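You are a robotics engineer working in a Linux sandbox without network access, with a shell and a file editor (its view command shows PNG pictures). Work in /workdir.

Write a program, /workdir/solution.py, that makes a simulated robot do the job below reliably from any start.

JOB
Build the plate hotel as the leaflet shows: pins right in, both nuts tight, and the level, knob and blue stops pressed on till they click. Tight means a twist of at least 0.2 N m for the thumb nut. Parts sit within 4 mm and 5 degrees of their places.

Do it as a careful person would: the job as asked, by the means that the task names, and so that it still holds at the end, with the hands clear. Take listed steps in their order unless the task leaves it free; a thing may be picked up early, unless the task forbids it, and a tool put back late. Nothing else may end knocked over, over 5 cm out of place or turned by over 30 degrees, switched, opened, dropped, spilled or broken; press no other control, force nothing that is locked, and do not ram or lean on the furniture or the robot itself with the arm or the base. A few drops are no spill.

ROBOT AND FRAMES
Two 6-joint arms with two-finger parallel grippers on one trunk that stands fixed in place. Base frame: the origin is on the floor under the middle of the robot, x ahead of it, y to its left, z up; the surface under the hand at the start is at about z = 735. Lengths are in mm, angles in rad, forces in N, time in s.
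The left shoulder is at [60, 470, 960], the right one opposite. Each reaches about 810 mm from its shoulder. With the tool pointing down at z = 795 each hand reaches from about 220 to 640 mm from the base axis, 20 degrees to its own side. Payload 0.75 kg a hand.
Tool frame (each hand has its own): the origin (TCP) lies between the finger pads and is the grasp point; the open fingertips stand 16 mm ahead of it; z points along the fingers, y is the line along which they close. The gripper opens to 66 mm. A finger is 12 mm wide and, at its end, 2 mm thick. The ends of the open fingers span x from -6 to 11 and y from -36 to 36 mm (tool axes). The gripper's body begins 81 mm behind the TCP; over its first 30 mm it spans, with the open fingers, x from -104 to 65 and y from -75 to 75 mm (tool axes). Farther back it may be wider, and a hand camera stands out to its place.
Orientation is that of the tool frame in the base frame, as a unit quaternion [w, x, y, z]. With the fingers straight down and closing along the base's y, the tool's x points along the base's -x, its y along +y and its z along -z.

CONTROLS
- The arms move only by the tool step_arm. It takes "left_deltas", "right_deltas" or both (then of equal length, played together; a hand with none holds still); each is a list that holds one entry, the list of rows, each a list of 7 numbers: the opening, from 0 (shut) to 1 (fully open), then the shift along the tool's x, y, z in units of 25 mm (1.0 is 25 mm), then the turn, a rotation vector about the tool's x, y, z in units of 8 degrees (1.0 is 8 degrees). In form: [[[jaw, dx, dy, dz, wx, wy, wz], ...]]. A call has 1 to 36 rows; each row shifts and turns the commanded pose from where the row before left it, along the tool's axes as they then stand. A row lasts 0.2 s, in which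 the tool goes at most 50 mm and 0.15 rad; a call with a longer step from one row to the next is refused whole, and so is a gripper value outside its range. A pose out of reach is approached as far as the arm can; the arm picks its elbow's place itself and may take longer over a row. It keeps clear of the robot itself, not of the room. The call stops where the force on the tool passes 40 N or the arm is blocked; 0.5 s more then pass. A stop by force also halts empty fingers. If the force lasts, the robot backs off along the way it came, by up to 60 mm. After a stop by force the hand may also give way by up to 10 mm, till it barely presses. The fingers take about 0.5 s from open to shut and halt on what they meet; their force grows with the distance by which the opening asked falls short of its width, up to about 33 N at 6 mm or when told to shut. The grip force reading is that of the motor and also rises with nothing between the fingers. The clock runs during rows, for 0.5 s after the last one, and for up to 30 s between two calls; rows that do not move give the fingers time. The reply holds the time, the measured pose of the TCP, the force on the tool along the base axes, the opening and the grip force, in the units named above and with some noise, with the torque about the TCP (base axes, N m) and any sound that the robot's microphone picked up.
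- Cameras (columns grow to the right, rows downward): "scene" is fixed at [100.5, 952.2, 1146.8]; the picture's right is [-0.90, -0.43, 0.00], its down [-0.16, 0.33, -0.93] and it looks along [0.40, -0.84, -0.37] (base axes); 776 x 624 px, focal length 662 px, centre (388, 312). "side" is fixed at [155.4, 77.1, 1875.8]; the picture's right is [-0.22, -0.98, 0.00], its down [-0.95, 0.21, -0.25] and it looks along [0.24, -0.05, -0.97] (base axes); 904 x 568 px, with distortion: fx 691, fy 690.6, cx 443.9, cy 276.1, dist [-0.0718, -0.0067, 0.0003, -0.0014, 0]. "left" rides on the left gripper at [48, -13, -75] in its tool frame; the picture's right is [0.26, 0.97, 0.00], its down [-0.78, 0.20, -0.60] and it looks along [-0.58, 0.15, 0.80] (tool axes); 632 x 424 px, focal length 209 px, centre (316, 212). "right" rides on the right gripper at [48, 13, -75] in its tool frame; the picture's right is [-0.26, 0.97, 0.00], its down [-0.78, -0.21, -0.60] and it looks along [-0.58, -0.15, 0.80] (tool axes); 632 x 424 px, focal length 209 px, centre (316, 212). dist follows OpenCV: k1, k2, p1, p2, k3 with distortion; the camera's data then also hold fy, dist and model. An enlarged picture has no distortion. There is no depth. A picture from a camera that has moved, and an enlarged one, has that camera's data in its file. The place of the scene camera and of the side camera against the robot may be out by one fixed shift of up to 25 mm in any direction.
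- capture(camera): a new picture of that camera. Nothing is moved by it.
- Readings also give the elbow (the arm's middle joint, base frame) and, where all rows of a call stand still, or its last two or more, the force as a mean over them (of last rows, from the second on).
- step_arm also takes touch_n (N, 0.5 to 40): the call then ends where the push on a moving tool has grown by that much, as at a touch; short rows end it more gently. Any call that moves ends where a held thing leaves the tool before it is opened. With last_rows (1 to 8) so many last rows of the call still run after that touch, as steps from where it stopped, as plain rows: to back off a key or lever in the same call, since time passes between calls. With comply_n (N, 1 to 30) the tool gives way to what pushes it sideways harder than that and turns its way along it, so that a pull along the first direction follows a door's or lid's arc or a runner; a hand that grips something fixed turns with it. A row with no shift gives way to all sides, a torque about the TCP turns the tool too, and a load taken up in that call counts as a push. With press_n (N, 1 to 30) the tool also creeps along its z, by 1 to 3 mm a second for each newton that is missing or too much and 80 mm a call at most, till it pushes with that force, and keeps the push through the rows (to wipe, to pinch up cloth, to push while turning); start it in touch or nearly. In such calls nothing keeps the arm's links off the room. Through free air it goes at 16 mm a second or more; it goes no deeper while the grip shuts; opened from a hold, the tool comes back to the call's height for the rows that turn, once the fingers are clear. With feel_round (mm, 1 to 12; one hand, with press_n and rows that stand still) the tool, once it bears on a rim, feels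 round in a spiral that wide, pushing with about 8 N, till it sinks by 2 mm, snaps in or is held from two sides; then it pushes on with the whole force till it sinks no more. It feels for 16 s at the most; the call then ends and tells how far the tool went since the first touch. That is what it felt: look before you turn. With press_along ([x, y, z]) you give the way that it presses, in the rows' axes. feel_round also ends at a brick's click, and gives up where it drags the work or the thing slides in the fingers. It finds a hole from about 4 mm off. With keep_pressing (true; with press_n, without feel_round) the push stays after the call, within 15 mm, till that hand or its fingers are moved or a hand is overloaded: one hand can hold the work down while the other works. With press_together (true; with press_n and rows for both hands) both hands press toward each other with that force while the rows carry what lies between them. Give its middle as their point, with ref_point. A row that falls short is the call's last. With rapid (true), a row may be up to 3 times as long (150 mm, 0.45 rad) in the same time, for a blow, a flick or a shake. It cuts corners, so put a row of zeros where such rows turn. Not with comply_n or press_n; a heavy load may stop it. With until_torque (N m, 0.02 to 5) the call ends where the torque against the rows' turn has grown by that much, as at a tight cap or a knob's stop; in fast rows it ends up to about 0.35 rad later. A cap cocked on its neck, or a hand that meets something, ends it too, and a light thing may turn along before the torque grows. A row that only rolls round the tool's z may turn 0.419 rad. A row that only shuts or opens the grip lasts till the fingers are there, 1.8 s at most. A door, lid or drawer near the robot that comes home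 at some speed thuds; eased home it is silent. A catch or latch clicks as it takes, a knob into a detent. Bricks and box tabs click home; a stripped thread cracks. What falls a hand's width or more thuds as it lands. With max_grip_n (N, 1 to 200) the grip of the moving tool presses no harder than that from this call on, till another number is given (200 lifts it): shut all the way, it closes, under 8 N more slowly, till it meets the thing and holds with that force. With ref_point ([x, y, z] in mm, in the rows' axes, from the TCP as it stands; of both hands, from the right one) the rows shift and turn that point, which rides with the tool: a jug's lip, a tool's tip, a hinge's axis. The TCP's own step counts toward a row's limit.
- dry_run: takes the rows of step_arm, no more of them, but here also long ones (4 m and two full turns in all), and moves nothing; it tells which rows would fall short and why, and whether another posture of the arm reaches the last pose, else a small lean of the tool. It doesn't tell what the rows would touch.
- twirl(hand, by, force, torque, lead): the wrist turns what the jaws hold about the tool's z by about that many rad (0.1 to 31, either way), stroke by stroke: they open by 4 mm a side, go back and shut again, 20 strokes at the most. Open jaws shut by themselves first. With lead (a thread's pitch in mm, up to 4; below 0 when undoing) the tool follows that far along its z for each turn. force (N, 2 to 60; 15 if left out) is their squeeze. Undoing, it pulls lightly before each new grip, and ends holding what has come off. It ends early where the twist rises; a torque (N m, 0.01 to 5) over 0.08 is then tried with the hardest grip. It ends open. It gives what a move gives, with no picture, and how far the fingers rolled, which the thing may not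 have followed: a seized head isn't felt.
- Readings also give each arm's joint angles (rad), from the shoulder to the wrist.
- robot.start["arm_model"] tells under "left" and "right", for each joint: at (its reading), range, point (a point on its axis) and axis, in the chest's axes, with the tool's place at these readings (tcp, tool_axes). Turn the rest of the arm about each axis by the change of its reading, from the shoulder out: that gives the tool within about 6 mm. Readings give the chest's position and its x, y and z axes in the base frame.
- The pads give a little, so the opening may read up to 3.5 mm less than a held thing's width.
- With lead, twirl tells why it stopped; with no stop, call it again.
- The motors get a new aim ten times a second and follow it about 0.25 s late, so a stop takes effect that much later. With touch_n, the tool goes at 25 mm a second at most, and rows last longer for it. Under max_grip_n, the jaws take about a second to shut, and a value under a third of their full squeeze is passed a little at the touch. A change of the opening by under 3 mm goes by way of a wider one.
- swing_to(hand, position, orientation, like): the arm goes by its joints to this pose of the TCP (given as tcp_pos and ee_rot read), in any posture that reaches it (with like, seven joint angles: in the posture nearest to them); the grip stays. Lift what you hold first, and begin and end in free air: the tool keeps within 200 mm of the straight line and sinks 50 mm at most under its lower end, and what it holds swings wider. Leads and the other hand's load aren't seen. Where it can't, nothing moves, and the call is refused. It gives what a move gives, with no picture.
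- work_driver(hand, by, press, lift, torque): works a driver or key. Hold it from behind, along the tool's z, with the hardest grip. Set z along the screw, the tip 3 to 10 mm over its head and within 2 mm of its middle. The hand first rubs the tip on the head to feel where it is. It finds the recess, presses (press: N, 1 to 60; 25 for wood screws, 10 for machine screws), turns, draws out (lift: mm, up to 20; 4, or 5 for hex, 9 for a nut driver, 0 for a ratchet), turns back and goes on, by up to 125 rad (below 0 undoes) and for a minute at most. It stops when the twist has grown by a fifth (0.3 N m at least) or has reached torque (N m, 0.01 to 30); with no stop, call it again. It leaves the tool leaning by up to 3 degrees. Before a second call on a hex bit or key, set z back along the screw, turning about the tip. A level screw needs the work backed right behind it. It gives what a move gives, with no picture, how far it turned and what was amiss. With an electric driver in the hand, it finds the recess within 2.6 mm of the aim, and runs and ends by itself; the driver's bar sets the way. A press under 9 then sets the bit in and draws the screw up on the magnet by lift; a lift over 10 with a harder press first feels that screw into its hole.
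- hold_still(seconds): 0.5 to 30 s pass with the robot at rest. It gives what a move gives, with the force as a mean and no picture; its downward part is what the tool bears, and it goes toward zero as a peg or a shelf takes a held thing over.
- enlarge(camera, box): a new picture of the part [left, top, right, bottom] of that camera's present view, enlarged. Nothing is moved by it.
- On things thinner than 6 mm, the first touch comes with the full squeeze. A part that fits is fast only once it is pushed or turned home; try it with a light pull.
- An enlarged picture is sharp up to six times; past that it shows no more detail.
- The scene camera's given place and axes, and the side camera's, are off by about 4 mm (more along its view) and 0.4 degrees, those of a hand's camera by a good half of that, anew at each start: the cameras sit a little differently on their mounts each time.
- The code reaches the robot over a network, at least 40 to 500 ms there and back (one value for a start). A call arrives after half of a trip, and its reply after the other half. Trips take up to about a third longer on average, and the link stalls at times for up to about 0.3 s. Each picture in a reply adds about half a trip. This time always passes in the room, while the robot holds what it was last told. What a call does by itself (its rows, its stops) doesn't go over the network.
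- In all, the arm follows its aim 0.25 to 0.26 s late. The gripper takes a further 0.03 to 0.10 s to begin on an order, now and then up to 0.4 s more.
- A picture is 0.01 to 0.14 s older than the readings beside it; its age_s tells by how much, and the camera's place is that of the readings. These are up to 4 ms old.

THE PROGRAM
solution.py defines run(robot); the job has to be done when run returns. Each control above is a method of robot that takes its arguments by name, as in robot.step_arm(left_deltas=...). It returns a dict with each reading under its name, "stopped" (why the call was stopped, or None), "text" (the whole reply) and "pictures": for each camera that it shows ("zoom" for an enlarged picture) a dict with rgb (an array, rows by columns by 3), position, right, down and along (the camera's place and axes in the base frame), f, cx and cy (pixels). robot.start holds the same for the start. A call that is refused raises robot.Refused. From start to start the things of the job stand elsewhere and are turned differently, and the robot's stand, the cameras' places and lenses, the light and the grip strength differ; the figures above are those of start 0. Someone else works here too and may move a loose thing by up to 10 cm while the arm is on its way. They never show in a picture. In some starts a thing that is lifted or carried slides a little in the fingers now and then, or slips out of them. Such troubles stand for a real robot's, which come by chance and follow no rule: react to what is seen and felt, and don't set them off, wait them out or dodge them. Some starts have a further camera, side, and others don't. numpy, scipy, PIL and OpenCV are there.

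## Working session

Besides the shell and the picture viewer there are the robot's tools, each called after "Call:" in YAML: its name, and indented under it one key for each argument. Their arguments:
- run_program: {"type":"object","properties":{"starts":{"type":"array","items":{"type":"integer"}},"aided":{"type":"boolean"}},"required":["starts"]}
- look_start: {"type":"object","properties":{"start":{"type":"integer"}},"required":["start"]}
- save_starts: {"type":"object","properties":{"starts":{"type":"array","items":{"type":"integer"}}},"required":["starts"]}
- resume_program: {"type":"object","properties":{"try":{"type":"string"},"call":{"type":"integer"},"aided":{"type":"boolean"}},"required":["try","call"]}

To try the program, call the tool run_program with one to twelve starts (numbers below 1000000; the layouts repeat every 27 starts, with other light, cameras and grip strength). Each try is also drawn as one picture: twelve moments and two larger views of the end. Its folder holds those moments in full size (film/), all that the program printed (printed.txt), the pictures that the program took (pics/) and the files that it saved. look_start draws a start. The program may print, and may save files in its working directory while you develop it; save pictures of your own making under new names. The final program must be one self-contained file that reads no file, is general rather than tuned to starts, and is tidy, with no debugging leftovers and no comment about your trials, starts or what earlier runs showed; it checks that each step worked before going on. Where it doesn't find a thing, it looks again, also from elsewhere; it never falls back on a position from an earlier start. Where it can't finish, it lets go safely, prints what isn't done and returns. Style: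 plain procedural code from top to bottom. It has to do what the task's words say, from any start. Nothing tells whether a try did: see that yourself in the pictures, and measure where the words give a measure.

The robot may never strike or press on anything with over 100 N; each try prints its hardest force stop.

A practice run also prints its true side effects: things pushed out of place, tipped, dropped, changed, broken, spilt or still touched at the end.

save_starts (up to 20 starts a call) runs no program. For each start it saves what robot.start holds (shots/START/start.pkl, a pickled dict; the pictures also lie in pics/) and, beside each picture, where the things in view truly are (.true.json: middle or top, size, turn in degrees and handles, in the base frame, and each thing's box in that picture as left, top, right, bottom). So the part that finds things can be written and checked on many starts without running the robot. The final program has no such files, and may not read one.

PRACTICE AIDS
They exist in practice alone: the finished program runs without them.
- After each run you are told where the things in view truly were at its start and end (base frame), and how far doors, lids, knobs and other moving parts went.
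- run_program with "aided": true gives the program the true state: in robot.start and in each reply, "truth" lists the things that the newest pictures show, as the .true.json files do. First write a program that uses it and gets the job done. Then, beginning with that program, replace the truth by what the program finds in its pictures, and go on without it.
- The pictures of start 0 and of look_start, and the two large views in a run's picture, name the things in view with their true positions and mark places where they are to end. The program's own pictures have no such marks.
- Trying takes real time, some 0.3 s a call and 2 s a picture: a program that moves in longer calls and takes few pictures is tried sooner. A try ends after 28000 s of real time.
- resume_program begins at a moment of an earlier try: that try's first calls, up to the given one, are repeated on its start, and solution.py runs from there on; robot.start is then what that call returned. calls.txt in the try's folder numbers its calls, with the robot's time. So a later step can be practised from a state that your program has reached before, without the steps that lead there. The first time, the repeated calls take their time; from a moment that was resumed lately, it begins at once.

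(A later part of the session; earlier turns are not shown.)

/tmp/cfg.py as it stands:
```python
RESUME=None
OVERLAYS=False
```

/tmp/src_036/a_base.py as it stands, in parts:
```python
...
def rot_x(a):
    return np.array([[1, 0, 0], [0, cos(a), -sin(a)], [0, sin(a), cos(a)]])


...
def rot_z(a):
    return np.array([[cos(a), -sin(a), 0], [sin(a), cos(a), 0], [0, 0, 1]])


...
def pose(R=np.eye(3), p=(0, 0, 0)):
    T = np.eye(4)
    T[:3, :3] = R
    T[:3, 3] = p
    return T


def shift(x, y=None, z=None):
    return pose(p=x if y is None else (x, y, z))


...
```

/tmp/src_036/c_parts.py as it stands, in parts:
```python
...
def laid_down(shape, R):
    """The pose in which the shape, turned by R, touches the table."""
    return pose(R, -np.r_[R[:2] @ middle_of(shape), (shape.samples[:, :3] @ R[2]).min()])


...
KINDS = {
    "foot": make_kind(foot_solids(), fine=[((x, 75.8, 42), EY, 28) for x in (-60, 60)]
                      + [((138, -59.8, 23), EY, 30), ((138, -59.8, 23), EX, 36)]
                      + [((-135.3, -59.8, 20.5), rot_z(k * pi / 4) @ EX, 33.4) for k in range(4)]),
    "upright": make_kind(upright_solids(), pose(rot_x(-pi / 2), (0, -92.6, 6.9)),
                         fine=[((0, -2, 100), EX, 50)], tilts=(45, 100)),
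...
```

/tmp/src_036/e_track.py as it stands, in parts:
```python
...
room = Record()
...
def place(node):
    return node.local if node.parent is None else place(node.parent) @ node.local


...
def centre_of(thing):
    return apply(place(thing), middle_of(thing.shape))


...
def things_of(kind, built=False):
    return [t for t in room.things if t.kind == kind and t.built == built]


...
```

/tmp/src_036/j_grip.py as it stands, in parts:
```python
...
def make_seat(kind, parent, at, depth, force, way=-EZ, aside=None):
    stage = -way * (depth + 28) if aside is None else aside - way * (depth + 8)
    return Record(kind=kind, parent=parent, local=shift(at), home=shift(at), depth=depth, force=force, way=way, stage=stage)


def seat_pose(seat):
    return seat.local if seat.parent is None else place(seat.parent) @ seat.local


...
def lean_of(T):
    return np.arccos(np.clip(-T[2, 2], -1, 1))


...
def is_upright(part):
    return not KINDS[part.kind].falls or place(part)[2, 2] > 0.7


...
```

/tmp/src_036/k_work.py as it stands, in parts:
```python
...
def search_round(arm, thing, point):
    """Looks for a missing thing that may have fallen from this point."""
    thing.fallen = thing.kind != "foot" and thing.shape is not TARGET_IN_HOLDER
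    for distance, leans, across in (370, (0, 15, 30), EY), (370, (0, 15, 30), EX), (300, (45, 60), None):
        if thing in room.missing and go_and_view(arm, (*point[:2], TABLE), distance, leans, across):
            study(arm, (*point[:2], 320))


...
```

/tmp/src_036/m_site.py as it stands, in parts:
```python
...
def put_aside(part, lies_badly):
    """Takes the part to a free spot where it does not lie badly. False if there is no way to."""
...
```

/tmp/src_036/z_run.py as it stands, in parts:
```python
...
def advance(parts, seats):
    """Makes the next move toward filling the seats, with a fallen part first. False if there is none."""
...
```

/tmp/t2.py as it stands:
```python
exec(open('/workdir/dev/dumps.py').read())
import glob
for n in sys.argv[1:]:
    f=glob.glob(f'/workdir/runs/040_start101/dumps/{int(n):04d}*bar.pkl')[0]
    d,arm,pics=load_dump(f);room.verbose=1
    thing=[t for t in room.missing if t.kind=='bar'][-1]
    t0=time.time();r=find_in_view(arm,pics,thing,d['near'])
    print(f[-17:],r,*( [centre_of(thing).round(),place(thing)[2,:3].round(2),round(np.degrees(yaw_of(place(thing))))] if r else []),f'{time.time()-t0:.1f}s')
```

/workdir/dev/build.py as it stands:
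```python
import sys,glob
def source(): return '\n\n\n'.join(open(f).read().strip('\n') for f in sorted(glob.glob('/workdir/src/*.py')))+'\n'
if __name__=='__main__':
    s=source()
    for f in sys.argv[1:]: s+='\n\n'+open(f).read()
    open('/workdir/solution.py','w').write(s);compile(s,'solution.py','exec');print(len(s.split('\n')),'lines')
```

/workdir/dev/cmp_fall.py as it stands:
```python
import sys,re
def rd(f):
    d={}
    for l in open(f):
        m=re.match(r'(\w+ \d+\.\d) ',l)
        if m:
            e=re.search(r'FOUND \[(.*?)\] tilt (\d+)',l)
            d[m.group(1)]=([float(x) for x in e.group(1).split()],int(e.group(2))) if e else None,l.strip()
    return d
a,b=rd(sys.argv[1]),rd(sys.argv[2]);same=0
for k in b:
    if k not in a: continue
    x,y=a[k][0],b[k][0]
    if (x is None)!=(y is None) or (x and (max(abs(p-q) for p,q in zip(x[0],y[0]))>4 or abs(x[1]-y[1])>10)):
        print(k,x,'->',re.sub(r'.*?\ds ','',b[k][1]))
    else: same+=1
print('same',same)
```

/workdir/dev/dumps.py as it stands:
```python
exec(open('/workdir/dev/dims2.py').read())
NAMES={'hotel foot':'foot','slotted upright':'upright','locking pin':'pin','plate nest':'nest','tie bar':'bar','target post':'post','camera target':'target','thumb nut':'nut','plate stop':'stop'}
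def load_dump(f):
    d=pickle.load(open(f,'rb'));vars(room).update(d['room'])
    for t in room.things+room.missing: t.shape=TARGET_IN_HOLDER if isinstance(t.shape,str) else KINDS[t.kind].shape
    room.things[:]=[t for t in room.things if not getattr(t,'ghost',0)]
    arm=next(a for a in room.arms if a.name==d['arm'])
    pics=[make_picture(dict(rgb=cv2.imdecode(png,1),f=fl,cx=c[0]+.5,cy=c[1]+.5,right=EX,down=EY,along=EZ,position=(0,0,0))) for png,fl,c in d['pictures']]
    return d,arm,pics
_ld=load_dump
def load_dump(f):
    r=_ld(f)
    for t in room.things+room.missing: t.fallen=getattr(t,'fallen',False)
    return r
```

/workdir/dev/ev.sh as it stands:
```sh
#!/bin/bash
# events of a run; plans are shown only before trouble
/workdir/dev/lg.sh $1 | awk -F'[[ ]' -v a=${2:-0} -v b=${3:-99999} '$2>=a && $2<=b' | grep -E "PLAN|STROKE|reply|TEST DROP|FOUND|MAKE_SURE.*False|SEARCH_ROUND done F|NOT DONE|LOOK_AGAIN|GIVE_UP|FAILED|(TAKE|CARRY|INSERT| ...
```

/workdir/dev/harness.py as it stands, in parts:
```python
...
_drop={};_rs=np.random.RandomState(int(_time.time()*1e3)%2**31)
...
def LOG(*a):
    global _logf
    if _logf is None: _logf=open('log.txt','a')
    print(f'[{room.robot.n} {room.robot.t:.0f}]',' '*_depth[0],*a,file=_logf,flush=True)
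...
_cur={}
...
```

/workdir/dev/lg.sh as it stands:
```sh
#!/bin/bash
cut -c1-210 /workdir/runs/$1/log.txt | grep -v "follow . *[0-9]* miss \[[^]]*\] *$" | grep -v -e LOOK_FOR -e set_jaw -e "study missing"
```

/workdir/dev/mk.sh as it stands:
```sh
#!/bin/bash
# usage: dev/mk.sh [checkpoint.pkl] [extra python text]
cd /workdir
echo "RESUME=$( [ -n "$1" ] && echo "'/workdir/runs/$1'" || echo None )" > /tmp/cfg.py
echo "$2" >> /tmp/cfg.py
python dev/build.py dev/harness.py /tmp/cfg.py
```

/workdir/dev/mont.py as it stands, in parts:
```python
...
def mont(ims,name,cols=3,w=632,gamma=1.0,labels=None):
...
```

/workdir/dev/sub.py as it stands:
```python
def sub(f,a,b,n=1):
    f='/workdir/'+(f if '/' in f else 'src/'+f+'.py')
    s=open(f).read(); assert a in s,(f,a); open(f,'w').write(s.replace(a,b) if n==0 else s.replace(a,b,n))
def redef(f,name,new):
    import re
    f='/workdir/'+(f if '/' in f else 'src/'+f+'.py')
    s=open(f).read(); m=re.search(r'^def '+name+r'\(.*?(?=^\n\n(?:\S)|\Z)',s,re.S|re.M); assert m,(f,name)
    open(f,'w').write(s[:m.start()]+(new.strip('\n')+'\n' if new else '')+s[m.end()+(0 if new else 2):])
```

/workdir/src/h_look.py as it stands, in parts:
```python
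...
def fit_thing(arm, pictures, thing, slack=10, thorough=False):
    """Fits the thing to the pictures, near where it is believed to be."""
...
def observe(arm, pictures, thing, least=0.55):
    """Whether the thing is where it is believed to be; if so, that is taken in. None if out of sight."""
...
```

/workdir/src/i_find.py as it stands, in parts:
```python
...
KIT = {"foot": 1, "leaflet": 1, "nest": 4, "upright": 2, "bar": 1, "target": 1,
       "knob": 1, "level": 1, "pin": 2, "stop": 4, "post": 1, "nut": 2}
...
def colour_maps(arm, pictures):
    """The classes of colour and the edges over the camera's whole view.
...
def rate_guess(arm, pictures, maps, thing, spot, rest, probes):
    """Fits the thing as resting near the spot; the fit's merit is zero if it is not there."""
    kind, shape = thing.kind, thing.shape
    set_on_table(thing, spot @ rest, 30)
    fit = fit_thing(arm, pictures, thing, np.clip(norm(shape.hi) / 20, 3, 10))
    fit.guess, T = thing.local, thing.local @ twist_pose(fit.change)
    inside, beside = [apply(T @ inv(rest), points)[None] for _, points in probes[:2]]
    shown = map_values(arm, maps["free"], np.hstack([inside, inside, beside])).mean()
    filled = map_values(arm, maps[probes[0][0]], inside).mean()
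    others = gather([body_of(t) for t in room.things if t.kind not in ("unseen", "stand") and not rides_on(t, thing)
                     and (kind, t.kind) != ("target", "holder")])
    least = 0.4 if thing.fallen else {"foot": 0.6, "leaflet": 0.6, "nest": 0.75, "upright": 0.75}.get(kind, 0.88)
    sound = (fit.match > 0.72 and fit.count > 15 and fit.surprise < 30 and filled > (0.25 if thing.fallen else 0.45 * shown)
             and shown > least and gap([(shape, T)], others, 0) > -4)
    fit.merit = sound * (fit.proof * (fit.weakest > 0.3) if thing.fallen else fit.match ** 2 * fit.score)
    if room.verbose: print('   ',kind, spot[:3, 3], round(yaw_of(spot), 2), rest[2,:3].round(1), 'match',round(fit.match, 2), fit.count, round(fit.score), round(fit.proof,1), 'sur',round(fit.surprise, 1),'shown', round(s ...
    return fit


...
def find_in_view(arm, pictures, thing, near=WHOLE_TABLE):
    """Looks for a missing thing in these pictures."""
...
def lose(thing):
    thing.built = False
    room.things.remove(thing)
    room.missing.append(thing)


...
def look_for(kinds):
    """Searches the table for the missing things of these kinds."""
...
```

```bash
cd /workdir; cat > /tmp/t3.py <<'E'
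exec(open('/workdir/dev/dumps.py').read())
c=pickle.load(open('data/cases.pkl','rb'))['bar'][3]
ims=[]
for f in c['files']:
    d,arm,pics=load_dump(f);room.verbose=0
    for t in sorted(room.things, key=lambda t: -norm(t.shape.hi)):
        if t.kind in KIT and t.kind != "leaflet": observe(arm, pics, t, 0.65)
    m=colour_maps(arm,pics)
    ims+=[(np.dstack([m['solid'],m['edge'],m['bare']])[:240]*255).astype(np.uint8)]
mont(ims,'v/a.png',cols=1,w=1000)
E
python /tmp/t3.py;  python dev/t_fall.py bar 3 | cut -c1-160 | sed -E 's/ +/ /g' | grep -E "^bar| (4[6-9]|5[0-4])[0-9.]* -4[3-7]"
```

```text
 bar [ 512.59 -466.23 735. ] -2.21 [0. 0. 1.] match 0.76 146 119 77.1 sur 14.7 shown 0.97 filled 0.61 weakest 0.21 True
 bar [ 512.59 -466.23 735. ] 0.93 [0. 0. 1.] match 0.76 144 116 74.1 sur 14.5 shown 0.96 filled 0.5 weakest 0.19 True
 bar [ 534.61 -440.11 735. ] 0.88 [0. 1. 0.] match 0.77 110 79 51.8 sur 5.4 shown 0.85 filled 0.77 weakest 0.0 True
 bar [ 534.61 -440.11 735. ] -2.26 [0. 1. 0.] match 0.51 117 97 63.7 sur 0.3 shown 0.83 filled 0.1 weakest 0.07 False
 bar [ 492.44 -469.63 735. ] -2.32 [0. 1. 0.] match 0.79 138 110 70.7 sur 2.2 shown 1.0 filled 0.8 weakest 0.05 True
 bar [ 492.44 -469.63 735. ] 0.82 [0. 1. 0.] match 0.72 130 71 38.9 sur 0.7 shown 1.0 filled 0.83 weakest 0.21 False
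bar 3.0 at [ 485. -460. 852.] 2.5s FOUND [ 474. -316. 737.] tilt 2 | err [-37. 138. -7.] true tilt 130
 bar [ 520.99 -457.82 735. ] 0.88 [0. 0. 1.] match 0.79 126 95 59.1 sur 0.5 shown 0.74 filled 0.79 weakest 0.2 True
 bar [ 520.99 -457.82 735. ] -2.26 [0. 0. 1.] match 0.8 124 93 59.6 sur 0.6 shown 0.74 filled 0.7 weakest 0.19 True
 bar [ 517.74 -440.11 735. ] -2.32 [0. 1. 0.] match 0.49 138 92 57.1 sur 42.4 shown 0.94 filled 0.92 weakest 0.12 False
 bar [ 517.74 -440.11 735. ] 0.82 [0. 1. 0.] match 0.59 119 93 60.0 sur 7.3 shown 0.71 filled 0.47 weakest 0.01 False
 bar [ 484. -478.07 735. ] -2.32 [0. 1. 0.] match 0.12 145 60 24.0 sur 16.6 shown 0.92 filled 0.96 weakest 0.0 False
 bar [ 484. -478.07 735. ] 0.82 [0. 1. 0.] match 0.4 121 82 48.7 sur 12.5 shown 1.0 filled 0.4 weakest 0.0 False
 bar [ 500.93 -473.8 735. ] -2.32 [ 0. 0.8 -0.6] match 0.79 116 104 75.2 sur 0.1 shown 0.74 filled 0.7 weakest 0.02 True
 bar [ 500.93 -473.8 735. ] 0.82 [ 0. 0.8 -0.6] match 0.72 148 119 81.9 sur 27.6 shown 0.99 filled 0.41 weakest 0.16 False
bar 3.1 at [ 485. -460. 852.] 2.1s -- true [511.0, -454.0, 744.0] tilt 130 inview [True, True]
```

View /workdir/v/a.png

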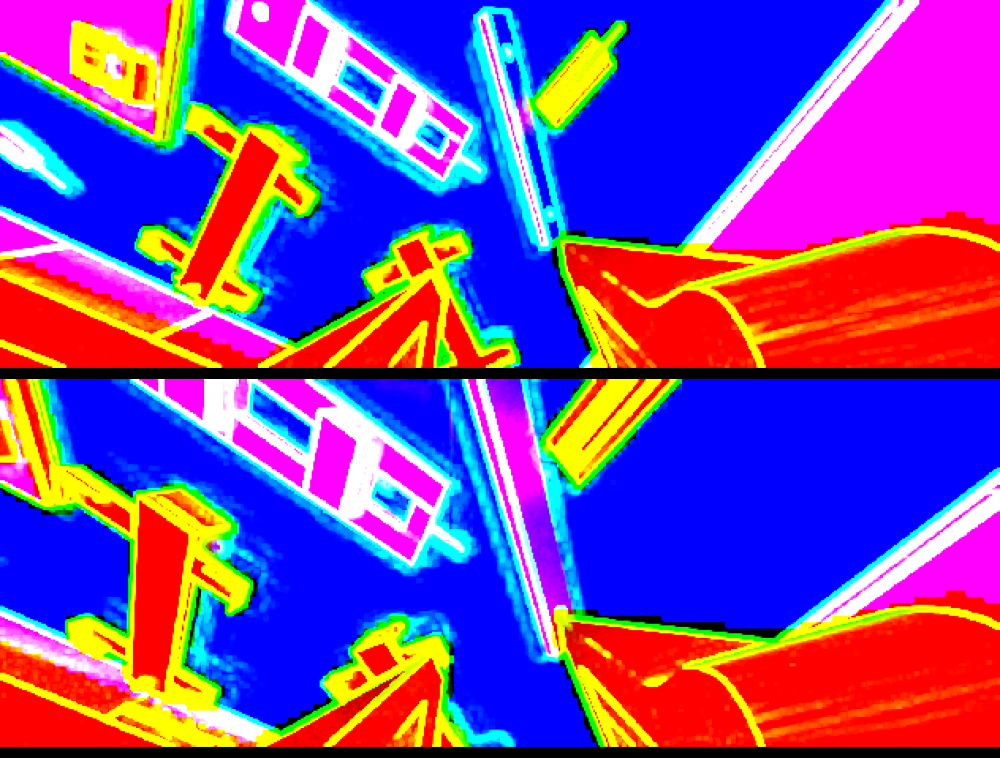

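```bash
cd /workdir; cat > /tmp/e1.py <<'E'
exec(open('/workdir/dev/sub.py').read())
sub('i_find','''    fit = fit_thing(arm, pictures, thing, np.clip(norm(shape.hi) / 20, 3, 10))''','''    fit = fit_thing(arm, pictures, thing, np.clip(norm(shape.hi) / 20, 3, 10), thing.fallen and norm(shape.hi) > 80)''')
E
python /tmp/e1.py; python dev/t_fall.py bar,upright,nest > /tmp/n1.txt 2>&1 &  python /tmp/t2.py 446 449 452 469 472 475 478 481 484 487 490 496 | grep pkl; wait;  python dev/cmp_fall.py /tmp/base_fall.txt /tmp/n1.txt | cut -c1-170
```

```text
0446_find_bar.pkl False 7.9s
0449_find_bar.pkl True [ 529. -356.  745.] [-0.    0.77 -0.64] -45 2.0s
0452_find_bar.pkl True [ 530. -358.  743.] [-0.    0.77 -0.63] -45 2.7s
0469_find_bar.pkl True [ 538. -343.  748.] [-0.01  1.   -0.05] 133 1.4s
0472_find_bar.pkl True [ 538. -343.  748.] [ 0.  1. -0.] 133 1.7s
0475_find_bar.pkl True [ 531. -350.  747.] [-0.01  1.    0.  ] -46 1.7s
0478_find_bar.pkl True [ 530. -351.  747.] [ 0.06  1.   -0.01] -48 7.9s
0481_find_bar.pkl True [ 530. -351.  748.] [ 0.08  1.   -0.01] -47 4.7s
0484_find_bar.pkl True [ 539. -343.  747.] [0. 1. 0.] 134 7.1s
0487_find_bar.pkl False 6.8s
0490_find_bar.pkl True [ 193. -289.  745.] [ 0.04  0.81 -0.59] -89 6.9s
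0496_find_bar.pkl True [ 539. -344.  748.] [0.01 1.   0.01] 133 8.4s
bar 2.1 ([394.0, 4.0, 760.0], 90) -> -- true [386.0, 3.0, 760.0] tilt 0 inview [False, True]
bar 3.0 ([613.0, -645.0, 761.0], 67) -> FOUND [ 474. -316.  737.] tilt 2 | err [-37. 138.  -7.] true tilt 130
upright 0.1 ([476.0, 299.0, 746.0], 89) -> FOUND [478. 314. 747.] tilt 88 | err [ 4. -1.  0.] true tilt 90
same 77
```

```bash
cd /workdir; cat > /tmp/e1.py <<'E'
exec(open('/workdir/dev/sub.py').read())
sub('i_find','''    fit = fit_thing(arm, pictures, thing, np.clip(norm(shape.hi) / 20, 3, 10), thing.fallen and norm(shape.hi) > 80)''','''    fit = fit_thing(arm, pictures, thing, np.clip(norm(shape.hi) / 20, 3, 10))''')
E
python /tmp/e1.py; cat > /tmp/t4.py <<'E'
exec(open('/workdir/dev/dumps.py').read())
import glob
def show(plan):
    f=lambda o:f"lean {np.degrees(lean_of(o.poses[0])):.0f} c {o.cost:.1f}+{o.total-o.cost:.1f}"
    return f"{plan.part.kind} w{plan.width} {plan.arm.name} -> {'table' if plan.seat.parent is None else 'seat'} {seat_pose(plan.seat)[:3,3].round()} tilt {np.degrees(np.arccos(seat_pose(plan.seat)[2,2])):.0f} {f(plan.pick)} {f(plan.put)} t {plan.total:.1f}"
for n in (452,469):
    d,arm,pics=load_dump(glob.glob(f'/workdir/runs/040_start101/dumps/{n:04d}*bar.pkl')[0]);room.verbose=0
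    thing=[t for t in room.missing if t.kind=='bar'][-1]
    find_in_view(arm,pics,thing,d['near'])
    T0=thing.local
    for yaw in (0,1.5,3,4.5):
        c=shift(centre_of(thing));thing.local=c@pose(rot_z(yaw))@inv(c)@T0;thing.fallen=True
        seats=[make_seat("bar", things_of('foot')[0], (0, 75.8, 199.2), 23, 5)]
        print(n,yaw)
        for k in range(5):
            t0=time.time();got=[];move_part=got.append;advance([thing],seats);plan=got[0] if got else None
            print('   ',plan and show(plan),f'{time.time()-t0:.0f}s')
            if not plan or plan.seat.parent is not None: break
            plan.part.local=plan.seat.home
        thing.local=T0
E
python /tmp/t4.py
```

```text
452 0
    bar w10 right -> table [ 492. -311.  750.] tilt 105 lean 39 c 1.5+0.1 lean 15 c 0.0+0.0 t 2.6 8s
    bar w8 right -> table [ 474. -293.  743.] tilt 40 lean 23 c 0.2+0.0 lean 28 c 0.0+0.0 t 1.2 1s
    bar w26 right -> seat [514. -28. 935.] tilt 0 lean 38 c 0.3+0.0 lean 37 c 0.1+0.0 t 2.1 0s
452 1.5
    bar w10 right -> table [ 562. -382.  750.] tilt 105 lean 39 c 1.2+0.3 lean 15 c 0.0+0.0 t 2.5 7s
    bar w8 right -> table [ 571. -350.  743.] tilt 40 lean 7 c 0.0+0.0 lean 43 c 0.1+0.0 t 1.1 1s
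    bar w26 right -> seat [514. -28. 935.] tilt 0 lean 38 c 0.9+0.1 lean 37 c 0.1+0.0 t 2.8 0s
452 3
    nest w19.2 right -> table [ 631. -125.  735.] tilt 0 lean 7 c 0.1+0.0 lean 8 c 0.3+0.1 t 1.5 2s
    stop w18 right -> table [ 632. -249.  735.] tilt 0 lean 15 c 0.0+0.0 lean 15 c 0.0+0.1 t 0.2 1s
    nest w30 right -> table [ 332. -400.  735.] tilt 0 lean 0 c 0.0+0.0 lean 0 c 0.1+0.0 t 0.1 1s
    post w12.8 right -> table [ 419. -532.  735.] tilt 0 lean 0 c 0.0+0.0 lean 0 c 0.0+0.0 t 0.0 1s
    None 1s
452 4.5
    bar w10 right -> table [ 640. -352.  750.] tilt 105 lean 39 c 1.3+0.0 lean 15 c 0.0+0.0 t 2.3 9s
    bar w8 right -> table [ 637. -373.  743.] tilt 40 lean 15 c 0.0+0.0 lean 35 c 0.1+0.0 t 1.1 1s
    bar w26 right -> seat [514. -28. 935.] tilt 0 lean 38 c 0.4+0.1 lean 37 c 0.1+0.0 t 2.1 0s
469 0
    bar w8 right -> table [ 577. -397.  743.] tilt 40 lean 18 c 0.2+0.0 lean 35 c 0.1+0.1 t 1.3 1s
    bar w26 right -> seat [514. -28. 935.] tilt 0 lean 38 c 0.4+0.0 lean 37 c 0.1+0.0 t 2.1 0s
469 1.5
    bar w8 right -> table [ 512. -342.  743.] tilt 40 lean 26 c 0.2+0.0 lean 28 c 0.1+0.0 t 1.3 1s
    bar w26 right -> seat [514. -28. 935.] tilt 0 lean 38 c 0.3+0.0 lean 37 c 0.1+0.0 t 2.1 0s
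469 3
    bar w8 right -> table [ 565. -415.  743.] tilt 40 lean 18 c 0.2+0.0 lean 35 c 0.1+0.3 t 1.6 1s
    bar w26 right -> seat [514. -28. 935.] tilt 0 lean 38 c 0.4+0.0 lean 37 c 0.1+0.0 t 2.1 0s
469 4.5
    bar w8 right -> table [ 528. -404.  743.] tilt 40 lean 33 c 0.2+0.0 lean 20 c 0.0+0.0 t 1.3 1s
    bar w26 right -> seat [514. -28. 935.] tilt 0 lean 38 c 0.3+0.1 lean 37 c 0.1+0.0 t 2.1 0s
```

```bash
cd /workdir; ls runs/040_start101/ck_45*; sed -n '450,456p' runs/040_start101/calls.txt | cut -c1-80; bash dev/mk.sh 040_start101/ck_452.pkl "
UPTO=3
def EXPERIMENT():
    bar=things_of('bar')[0];lose(bar);search_round(room.arms[1],bar,(553,-327,822))
    print(fill(list(itertools.islice(_s0(),3))[2][1]))
"
```

```text
runs/040_start101/ck_452.pkl
450 740.8 s step_arm
451 741.0 s capture
452 741.3 s enlarge
453 748.6 s step_arm
454 748.8 s capture
455 749.1 s enlarge
456 751.4 s step_arm
2613 lines
```

Call:
resume_program:
  try: "040_start101"
  call: 452

```text
start 101: the program ran to its end; ended at 1548 s after 616 calls; force stops 4, the hardest at 48 N; side effects: none; picture: runs/041_start101/film.png
truly, at the start (base frame, mm): hotel foot middle [525.0, -15.0, 762.0], turned 92.0 degrees; slotted upright middle [482.0, 276.0, 747.0], turned -2.0 degrees; locking pin middle [349.0, 94.0, 743.0], turned -106.0 degrees; plate nest middle [346.0, 241.0, 755.0], turned -87.0 degrees; plate nest middle [341.0, 405.0, 755.0], turned 140.0 degrees; slotted upright middle [487.0, -327.0, 747.0], turned -180.0 degrees; locking pin middle [283.0, -176.0, 743.0], turned -84.0 degrees; plate nest middle [322.0, -259.0, 755.0], turned -89.0 degrees; plate nest middle [343.0, -404.0, 755.0], turned -108.0 degrees; tie bar middle [314.0, -66.0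, 746.0], turned -58.0 degrees; target post middle [511.0, -529.0, 764.0], turned -48.0 degrees; camera target middle [647.0, -500.0, 771.0], turned -9.0 degrees; thumb nut middle [568.0, 206.0, 744.0], turned -85.0 degrees; plate stop middle [663.0, 90.0, 744.0], turned 130.0 degrees; plate stop middle [591.0, 268.0, 744.0], turned 166.0 degrees; thumb nut middle [713.0, -163.0, 744.0], turned -34.0 degrees
truly, at the end (base frame, mm): hotel foot middle [450.0, -36.0, 762.0], turned -162.0 degrees; slotted upright middle [548.0, 413.0, 747.0], turned 77.0 degrees; locking pin middle [531.0, 264.0, 743.0], turned -63.0 degrees; plate nest middle [346.0, 241.0, 755.0], turned -87.0 degrees; plate nest middle [341.0, 405.0, 755.0], turned 140.0 degrees; slotted upright middle [611.0, -424.0, 747.0], turned 94.0 degrees; locking pin middle [484.0, -281.0, 743.0], turned -179.0 degrees; plate nest middle [361.0, -311.0, 755.0], turned -122.0 degrees; plate nest middle [343.0, -404.0, 755.0], turned -108.0 degrees; tie bar middle [472.0, -109.0, 800.0], turned 18.0 degrees; target post middle [511.0, -529.0, 764.0], turned -48.0 degrees; camera target middle [647.0, -500.0, 771.0], turned -9.0 degrees; thumb nut middle [568.0, 206.0, 744.0], turned -85.0 degrees; plate stop middle [663.0, 90.0, 744.0], turned 130.0 degrees; plate stop middle [591.0, 268.0, 744.0], turned 166.0 degrees; thumb nut middle [713.0, -163.0, 744.0], turned -34.0 degrees
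False
calls 1068 t 1548 built 4
```

```bash
cd /workdir; cat > dev/x_tip.py <<'E'
OVERLAYS=False;UPTO=1
_build=build;_wtl=ways_to_lay;_take=take
def take(plan):
    r=_take(plan)
    if r and plan.part.kind=='upright' and plan.seat.parent is not None and not _drop.get('moved'):
        _drop['moved']=1;foot=plan.seat.parent;d=_rs.uniform(0,6.28)
        foot.local=shift(55*cos(d),55*sin(d),0)@foot.local;foot.site=place(foot);LOG('TEST DROP foot belief moved',d)
    return r
def build():
    global ways_to_lay
    bar=things_of('bar')[0];foot=things_of('foot')[0];foot.site=place(foot)
    for tilt,rest in ((85,0),(115,1)):
        for k in range(2):
            rest_=KINDS['bar'].falls[rest]
            ways_to_lay=lambda part:[(laid_down(part.shape,rot_x(radians(tilt))),rest_)]
            bar.fallen=True
            r=put_aside(bar,lambda t:False);ways_to_lay=_wtl
            LOG('TEST DROP tipped',tilt,r)
            if not r and tilt==85: put_aside(bar,lambda t:False)
            if r or tilt>85: break
        if tilt==85 and _rs.rand()<0.6: continue
        arm=_cur['plan'].arm
        if bar in room.things: lose(bar)
        search_round(arm,bar,centre_of(bar));look_for(['bar'])
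        for _ in range(5):
            if bar in room.things and is_upright(bar): break
            look_for(['bar'])
            if not advance([bar],[make_seat("bar", foot, (0, 75.8, 199.2), 23, 5)]): break
        print('bar',tilt,bar in room.things,place(bar)[2,:3].round(2),room.robot.n)
        break
    _build()
E
bash dev/mk.sh "" "$(cat dev/x_tip.py)"
```

```text
2638 lines
```

Call:
run_program:
  starts: [2,3,4,5,6,7]

```text
start 2: the program ran to its end; ended at 335 s after 224 calls; force stops 2, the hardest at 40 N; side effects: none; picture: runs/042_start2/film.png
truly, at the start (base frame, mm): hotel foot middle [405.0, -80.0, 762.0], turned -90.0 degrees; slotted upright middle [456.0, 214.0, 747.0], turned 8.0 degrees; locking pin middle [224.0, 45.0, 743.0], turned -104.0 degrees; plate nest middle [293.0, 202.0, 755.0], turned -72.0 degrees; plate nest middle [296.0, 378.0, 755.0], turned 104.0 degrees; slotted upright middle [428.0, -373.0, 747.0], turned 180.0 degrees; locking pin middle [248.0, -231.0, 743.0], turned -90.0 degrees; plate nest middle [282.0, -325.0, 755.0], turned -82.0 degrees; plate nest middle [286.0, -483.0, 755.0], turned -61.0 degrees; tie bar middle [222.0, -91.0, 746.0], turned -110.0 degrees; target post middle [489.0, -574.0, 764.0], turned -27.0 degrees; camera target middle [517.0, -513.0, 771.0], turned 12.0 degrees; thumb nut middle [600.0, -59.0, 744.0], turned -81.0 degrees; plate stop middle [600.0, 217.0, 744.0], turned -34.0 degrees; plate stop middle [532.0, 196.0, 744.0], turned -17.0 degrees; thumb nut middle [545.0, -297.0, 744.0], turned 114.0 degrees
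truly, at the end (base frame, mm): hotel foot middle [405.0, -80.0, 762.0], turned -90.0 degrees; slotted upright middle [475.0, -140.0, 853.0], turned -90.0 degrees; locking pin middle [224.0, 45.0, 743.0], turned -104.0 degrees; plate nest middle [293.0, 202.0, 755.0], turned -72.0 degrees; plate nest middle [296.0, 378.0, 755.0], turned 104.0 degrees; slotted upright middle [475.0, -20.0, 853.0], turned -90.0 degrees; locking pin middle [248.0, -231.0, 743.0], turned -90.0 degrees; plate nest middle [282.0, -325.0, 755.0], turned -82.0 degrees; plate nest middle [286.0, -483.0, 755.0], turned -61.0 degrees; tie bar middle [648.0, -139.0, 748.0], turned -28.0 degrees; target post middle [489.0, -574.0, 764.0], turned -27.0 degrees; camera target middle [517.0, -513.0, 771.0], turned 12.0 degrees; thumb nut middle [332.0, 121.0, 744.0], turned -56.0 degrees; plate stop middle [600.0, 217.0, 744.0], turned -34.0 degrees; plate stop middle [532.0, 196.0, 744.0], turned -17.0 degrees; thumb nut middle [545.0, -297.0, 744.0], turned 114.0 degrees
bar 115 True [-0.02  1.    0.  ] 91
calls 224 t 335 built 2

start 3: the program ran to its end; ended at 627 s after 427 calls; force stops 1, the hardest at 45 N; side effects: none; picture: runs/042_start3/film.png
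truly, at the start (base frame, mm): hotel foot middle [455.0, -30.0, 762.0], turned -90.0 degrees; slotted upright middle [485.0, 281.0, 747.0], turned 6.0 degrees; locking pin middle [278.0, 101.0, 743.0], turned -68.0 degrees; plate nest middle [334.0, 262.0, 755.0], turned -82.0 degrees; plate nest middle [365.0, 478.0, 755.0], turned 88.0 degrees; slotted upright middle [478.0, -333.0, 747.0], turned 178.0 degrees; locking pin middle [270.0, -159.0, 743.0], turned -100.0 degrees; plate nest middle [324.0, -268.0, 755.0], turned -100.0 degrees; plate nest middle [344.0, -476.0, 755.0], turned -36.0 degrees; tie bar middle [272.0, -45.0, 746.0], turned -109.0 degrees; target post middle [743.0, -216.0, 764.0], turned -5.0 degrees; camera target middle [568.0, -467.0, 771.0], turned -13.0 degrees; thumb nut middle [621.0, 176.0, 744.0], turned -64.0 degrees; plate stop middle [574.0, 201.0, 744.0], turned -4.0 degrees; plate stop middle [565.0, 267.0, 744.0], turned -21.0 degrees; thumb nut middle [590.0, -247.0, 744.0], turned 53.0 degrees
truly, at the end (base frame, mm): hotel foot middle [388.0, -26.0, 762.0], turned -85.0 degrees; slotted upright middle [453.0, 40.0, 853.0], turned -85.0 degrees; locking pin middle [344.0, 205.0, 743.0], turned 104.0 degrees; plate nest middle [334.0, 262.0, 755.0], turned -82.0 degrees; plate nest middle [365.0, 478.0, 755.0], turned 88.0 degrees; slotted upright middle [464.0, -79.0, 853.0], turned -85.0 degrees; locking pin middle [596.0, -132.0, 743.0], turned 143.0 degrees; plate nest middle [324.0, -268.0, 755.0], turned -100.0 degrees; plate nest middle [344.0, -476.0, 755.0], turned -36.0 degrees; tie bar middle [698.0, -331.0, 748.0], turned -59.0 degrees; target post middle [493.0, -477.0, 764.0], turned 86.0 degrees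; camera target middle [568.0, -467.0, 771.0], turned -13.0 degrees; thumb nut middle [621.0, 176.0, 744.0], turned -64.0 degrees; plate stop middle [574.0, 201.0, 744.0], turned -4.0 degrees; plate stop middle [565.0, 267.0, 744.0], turned -21.0 degrees; thumb nut middle [580.0, -350.0, 744.0], turned 17.0 degrees
bar 85 True [-0.02  1.    0.  ] 182
calls 427 t 627 built 2

start 4: the program ran to its end; ended at 473 s after 253 calls; force stops 3, the hardest at 41 N; side effects: none; picture: runs/042_start4/film.png
truly, at the start (base frame, mm): hotel foot middle [455.0, -30.0, 762.0], turned -90.0 degrees; slotted upright middle [481.0, 298.0, 747.0], turned -10.0 degrees; locking pin middle [305.0, 153.0, 743.0], turned -110.0 degrees; plate nest middle [324.0, 245.0, 755.0], turned -97.0 degrees; plate nest middle [325.0, 445.0, 755.0], turned -62.0 degrees; slotted upright middle [485.0, -339.0, 747.0], turned 180.0 degrees; locking pin middle [292.0, -170.0, 743.0], turned -80.0 degrees; plate nest middle [338.0, -276.0, 755.0], turned -99.0 degrees; plate nest middle [343.0, -453.0, 755.0], turned 77.0 degrees; tie bar middle [270.0, -44.0, 746.0], turned -71.0 degrees; target post middle [649.0, -155.0, 764.0], turned 139.0 degrees; camera target middle [669.0, -485.0, 771.0], turned -30.0 degrees; thumb nut middle [605.0, 167.0, 744.0], turned -45.0 degrees; plate stop middle [550.0, 256.0, 744.0], turned -95.0 degrees; plate stop middle [560.0, 206.0, 744.0], turned 173.0 degrees; thumb nut middle [680.0, -249.0, 744.0], turned 10.0 degrees
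truly, at the end (base frame, mm): hotel foot middle [455.0, -30.0, 762.0], turned -90.0 degrees; slotted upright middle [525.0, 30.0, 853.0], turned -90.0 degrees; locking pin middle [305.0, 153.0, 743.0], turned -110.0 degrees; plate nest middle [324.0, 245.0, 755.0], turned -97.0 degrees; plate nest middle [325.0, 445.0, 755.0], turned -62.0 degrees; slotted upright middle [525.0, -90.0, 853.0], turned -90.0 degrees; locking pin middle [292.0, -170.0, 743.0], turned -80.0 degrees; plate nest middle [338.0, -276.0, 755.0], turned -99.0 degrees; plate nest middle [343.0, -453.0, 755.0], turned 77.0 degrees; tie bar middle [280.0, 8.0, 746.0], turned 84.0 degrees; target post middle [649.0, -155.0, 764.0], turned 139.0 degrees; camera target middle [669.0, -485.0, 771.0], turned -30.0 degrees; thumb nut middle [605.0, 167.0, 744.0], turned -45.0 degrees; plate stop middle [550.0, 256.0, 744.0], turned -95.0 degrees; plate stop middle [560.0, 206.0, 744.0], turned 173.0 degrees; thumb nut middle [680.0, -249.0, 744.0], turned 10.0 degrees
bar 115 True [-0.  0.  1.] 126
calls 253 t 473 built 2

start 5: the program ran to its end; ended at 604 s after 375 calls; force stops 1, the hardest at 40 N; side effects: none; picture: runs/042_start5/film.png
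truly, at the start (base frame, mm): hotel foot middle [455.0, -30.0, 762.0], turned -90.0 degrees; slotted upright middle [496.0, 264.0, 747.0], turned 4.0 degrees; locking pin middle [296.0, 148.0, 743.0], turned -91.0 degrees; plate nest middle [322.0, 246.0, 755.0], turned 75.0 degrees; plate nest middle [320.0, 443.0, 755.0], turned 5.0 degrees; slotted upright middle [492.0, -323.0, 747.0], turned -180.0 degrees; locking pin middle [303.0, -189.0, 743.0], turned -81.0 degrees; plate nest middle [334.0, -305.0, 755.0], turned -114.0 degrees; plate nest middle [332.0, -505.0, 755.0], turned -77.0 degrees; tie bar middle [268.0, -45.0, 746.0], turned -97.0 degrees; target post middle [485.0, -537.0, 764.0], turned -66.0 degrees; camera target middle [572.0, -422.0, 771.0], turned -4.0 degrees; thumb nut middle [617.0, 118.0, 744.0], turned -43.0 degrees; plate stop middle [570.0, 168.0, 744.0], turned -2.0 degrees; plate stop middle [586.0, 302.0, 744.0], turned -94.0 degrees; thumb nut middle [550.0, -269.0, 744.0], turned -145.0 degrees
truly, at the end (base frame, mm): hotel foot middle [407.0, -25.0, 762.0], turned -86.0 degrees; slotted upright middle [496.0, 264.0, 747.0], turned 4.0 degrees; locking pin middle [296.0, 148.0, 743.0], turned -91.0 degrees; plate nest middle [322.0, 246.0, 755.0], turned 75.0 degrees; plate nest middle [314.0, 432.0, 755.0], turned 151.0 degrees; slotted upright middle [474.0, 39.0, 853.0], turned -86.0 degrees; locking pin middle [368.0, -248.0, 743.0], turned -96.0 degrees; plate nest middle [334.0, -305.0, 755.0], turned -114.0 degrees; plate nest middle [332.0, -505.0, 755.0], turned -77.0 degrees; tie bar middle [709.0, -217.0, 748.0], turned -103.0 degrees; target post middle [485.0, -537.0, 764.0], turned -66.0 degrees;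 camera target middle [572.0, -422.0, 771.0], turned -4.0 degrees; thumb nut middle [630.0, 63.0, 744.0], turned -37.0 degrees; plate stop middle [630.0, 170.0, 744.0], turned -4.0 degrees; plate stop middle [636.0, 399.0, 744.0], turned 78.0 degrees; thumb nut middle [550.0, -269.0, 744.0], turned -145.0 degrees
bar 85 True [-0.    1.    0.01] 99
Not done: uprights and the steps after it.
calls 375 t 604 built 1

start 6: the program ran to its end; ended at 337 s after 217 calls; force stops 1, the hardest at 40 N; side effects: none; picture: runs/042_start6/film.png
truly, at the start (base frame, mm): hotel foot middle [405.0, 20.0, 762.0], turned -90.0 degrees; slotted upright middle [445.0, 347.0, 747.0], turned -6.0 degrees; locking pin middle [252.0, 143.0, 743.0], turned -85.0 degrees; plate nest middle [306.0, 257.0, 755.0], turned -95.0 degrees; plate nest middle [276.0, 403.0, 755.0], turned 93.0 degrees; slotted upright middle [463.0, -281.0, 747.0], turned -177.0 degrees; locking pin middle [253.0, -146.0, 743.0], turned -90.0 degrees; plate nest middle [306.0, -223.0, 755.0], turned -88.0 degrees; plate nest middle [255.0, -404.0, 755.0], turned -4.0 degrees; tie bar middle [220.0, 12.0, 746.0], turned 106.0 degrees; target post middle [561.0, -517.0, 764.0], turned 87.0 degrees; camera target middle [594.0, -431.0, 771.0], turned -37.0 degrees; thumb nut middle [545.0, 196.0, 744.0], turned -82.0 degrees; plate stop middle [526.0, 252.0, 744.0], turned -103.0 degrees; plate stop middle [529.0, 327.0, 744.0], turned -173.0 degrees; thumb nut middle [612.0, -80.0, 744.0], turned -40.0 degrees
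truly, at the end (base frame, mm): hotel foot middle [405.0, 20.0, 762.0], turned -90.0 degrees; slotted upright middle [475.0, -40.0, 853.0], turned -90.0 degrees; locking pin middle [252.0, 143.0, 743.0], turned -85.0 degrees; plate nest middle [306.0, 257.0, 755.0], turned -95.0 degrees; plate nest middle [276.0, 403.0, 755.0], turned 93.0 degrees; slotted upright middle [476.0, 80.0, 853.0], turned -90.0 degrees; locking pin middle [253.0, -146.0, 743.0], turned -90.0 degrees; plate nest middle [306.0, -223.0, 755.0], turned -88.0 degrees; plate nest middle [255.0, -404.0, 755.0], turned -4.0 degrees; tie bar middle [257.0, 31.0, 746.0], turned 91.0 degrees; target post middle [561.0, -517.0, 764.0], turned 87.0 degrees; camera target middle [594.0, -431.0, 771.0], turned -37.0 degrees; thumb nut middle [545.0, 196.0, 744.0], turned -82.0 degrees; plate stop middle [526.0, 252.0, 744.0], turned -103.0 degrees; plate stop middle [529.0, 327.0, 744.0], turned -173.0 degrees; thumb nut middle [612.0, -80.0, 744.0], turned -40.0 degrees
bar 85 True [ 0.01 -0.01  1.  ] 85
calls 217 t 337 built 2

start 7: the program ran to its end; ended at 411 s after 241 calls; force stops 0; side effects: none; picture: runs/042_start7/film.png
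truly, at the start (base frame, mm): hotel foot middle [455.0, -30.0, 762.0], turned -90.0 degrees; slotted upright middle [485.0, 279.0, 747.0], turned 0.0 degrees; locking pin middle [304.0, 123.0, 743.0], turned -96.0 degrees; plate nest middle [331.0, 223.0, 755.0], turned -92.0 degrees; plate nest middle [346.0, 397.0, 755.0], turned 125.0 degrees; slotted upright middle [483.0, -332.0, 747.0], turned -178.0 degrees; locking pin middle [269.0, -152.0, 743.0], turned -80.0 degrees; plate nest middle [337.0, -279.0, 755.0], turned -83.0 degrees; plate nest middle [333.0, -422.0, 755.0], turned -88.0 degrees; tie bar middle [264.0, -23.0, 746.0], turned -87.0 degrees; target post middle [323.0, -544.0, 764.0], turned 31.0 degrees; camera target middle [479.0, -499.0, 771.0], turned 32.0 degrees; thumb nut middle [572.0, 182.0, 744.0], turned 62.0 degrees; plate stop middle [614.0, 134.0, 744.0], turned -172.0 degrees; plate stop middle [569.0, 227.0, 744.0], turned 112.0 degrees; thumb nut middle [607.0, -150.0, 744.0], turned -173.0 degrees
truly, at the end (base frame, mm): hotel foot middle [455.0, -30.0, 762.0], turned -90.0 degrees; slotted upright middle [525.0, -90.0, 853.0], turned -90.0 degrees; locking pin middle [304.0, 123.0, 743.0], turned -96.0 degrees; plate nest middle [331.0, 223.0, 755.0], turned -92.0 degrees; plate nest middle [346.0, 397.0, 755.0], turned 125.0 degrees; slotted upright middle [525.0, 30.0, 853.0], turned -90.0 degrees; locking pin middle [269.0, -152.0, 743.0], turned -80.0 degrees; plate nest middle [337.0, -279.0, 755.0], turned -83.0 degrees; plate nest middle [333.0, -422.0, 755.0], turned -88.0 degrees; tie bar middle [659.0, -365.0, 748.0], turned -40.0 degrees; target post middle [323.0, -544.0, 764.0], turned 31.0 degrees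; camera target middle [479.0, -499.0, 771.0], turned 32.0 degrees; thumb nut middle [572.0, 182.0, 744.0], turned 62.0 degrees; plate stop middle [614.0, 134.0, 744.0], turned -172.0 degrees; plate stop middle [569.0, 227.0, 744.0], turned 112.0 degrees; thumb nut middle [607.0, -150.0, 744.0], turned -173.0 degrees
bar 115 True [-0.02  1.   -0.  ] 110
calls 241 t 411 built 2
```

```bash
cd /workdir; for s in 2 3 5 7; do echo == $s; bash dev/ev.sh 042_start$s | cut -c1-130 | grep -v -E "end$" | head -60; done
```

```text
== 2
41 PLAN ASIDE bar@[223 -92] right -> [653 -135 748] t 2.2
     62 TEST DROP tipped 85 True
     62 TEST DROP tipped 115 False
     65 FOUND bar [655 -134 747] up [-0 1 0] yaw 151
     68 FOUND bar [655 -134 746] up [-0 1 0] yaw 150
  ok 68:None 68:None 68:ASID 91:None 91:None
91 PLAN upright@[462 211] left -> [483 -24 749] t 0.5
     101 TEST DROP foot belief moved 4.368699091001472
     109 reply ['stopped in row 5 (left hand): the force on the tool passed its limit at 40 N (the readings']
     109 travel FAILED
     110 reply ['stopped in row 5 (left hand): the force on the tool passed its limit at 40 N (the readings']
     110 travel FAILED
     130 SEARCH_ROUND done False
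     130 LOOK_AGAIN None
     156 FOUND foot [406 -84 762] up [-0 0 1] yaw -91
     156 FOUND upright [333 -41 759] up [-0 -0 1] yaw 117
     159 FOUND upright [334 -40 760] up [-0 -0 1] yaw 117
     159 LOOK_AGAIN None
     159 GIVE_UP None
  ok 159:upri
189 PLAN upright@[426 -377] right -> [483 -25 749] t 4.9
  ok
== 3
38 PLAN ASIDE bar@[282 -44] right -> [712 -334 748] t 2.9
     61 TEST DROP tipped 85 True
     64 FOUND bar [714 -333 751] up [0 1 0] yaw 120
     67 FOUND bar [714 -333 748] up [-0 1 0] yaw 119
  ok 67:None 67:None 67:ASID 90:None 90:None 90:ASID 113:None 113:None 113:ASID 137:None 137:None 137:ASID 159:None 159:None 159:A
298 PLAN upright@[502 278] left -> [469 38 749] t 0.5
     308 TEST DROP foot belief moved 4.411026535575827
     335 SEARCH_ROUND done False
     335 LOOK_AGAIN None
     342 reply ['stopped in row 7 (left hand): the force on the tool passed its limit at 45 N (the readings']
     361 FOUND foot [399 -28 762] up [0 0 1] yaw -86
     361 FOUND upright [345 1 760] up [0 -0 1] yaw -3
     364 FOUND upright [345 1 761] up [0 -0 1] yaw -3
     364 LOOK_AGAIN None
     364 GIVE_UP None
  ok 364:upri
396 PLAN upright@[483 -338] right -> [478 -82 749] t 0.5
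  ok
== 5
32 PLAN ASIDE bar@[259 -47] right -> [709 -223 748] t 2.8
     53 TEST DROP tipped 85 True
     56 FOUND bar [712 -223 749] up [-0 1 0] yaw 76
     59 FOUND bar [712 -223 749] up [-0 1 0] yaw 77
  ok 59:None 59:None 59:ASID 80:None 80:None 80:ASID 99:None 99:None 99:ASID
146 PLAN upright@[482 -327] right -> [478 -83 749] t 0.5
     157 TEST DROP foot belief moved 1.6406307010539602
     184 SEARCH_ROUND done False
     184 LOOK_AGAIN None
     188 reply ['stopped in row 7 (right hand): the force on the tool passed its limit at 40 N (the reading']
     188 glide FAILED
     208 FOUND foot [399 -27 762] up [0 0 1] yaw -86
     208 FOUND upright [429 -62 788] up [0.2 -0.3 0.9] yaw 58
     211 FOUND upright [428 -63 787] up [0.2 -0.3 0.9] yaw 58
     211 LOOK_AGAIN None
     211 GIVE_UP None
  ok 211:upri 242:None 242:ASID 262:None 262:ASID 284:None 284:ASID 305:None 305:ASID 328:None 328:ASID 351:None 351:ASID
374 PLAN None
  ok
== 7
32 PLAN ASIDE bar@[264 -23] right -> [666 -359 748] t 3.4
     55 TEST DROP tipped 85 True
55 PLAN ASIDE bar@[660 -366] right -> [664 -361 751] t 1.2
     61 LOOK_AGAIN None
     61 TAKE False
     61 TEST DROP tipped 115 True
     64 FOUND bar [668 -358 748] up [-0 1 0] yaw 139
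     67 FOUND bar [668 -358 747] up [-0 1 -0] yaw 139
  ok 67:None 67:None 67:ASID 88:None 88:None 88:ASID 110:None 110:None
110 PLAN upright@[487 279] left -> [532 29 749] t 0.5
     122 TEST DROP foot belief moved 2.503073717744083
     149 SEARCH_ROUND done False
     149 LOOK_AGAIN None
     175 FOUND foot [456 -31 762] up [-0 -0 1] yaw -90
     175 FOUND upright [347 -72 761] up [0 -0.2 1 ] yaw 48
     178 FOUND upright [347 -71 761] up [0 -0.2 1 ] yaw 48
     178 LOOK_AGAIN None
     178 GIVE_UP None
  ok 178:upri
209 PLAN upright@[578 -466] right -> [532 29 749] t 5.6
  ok
```

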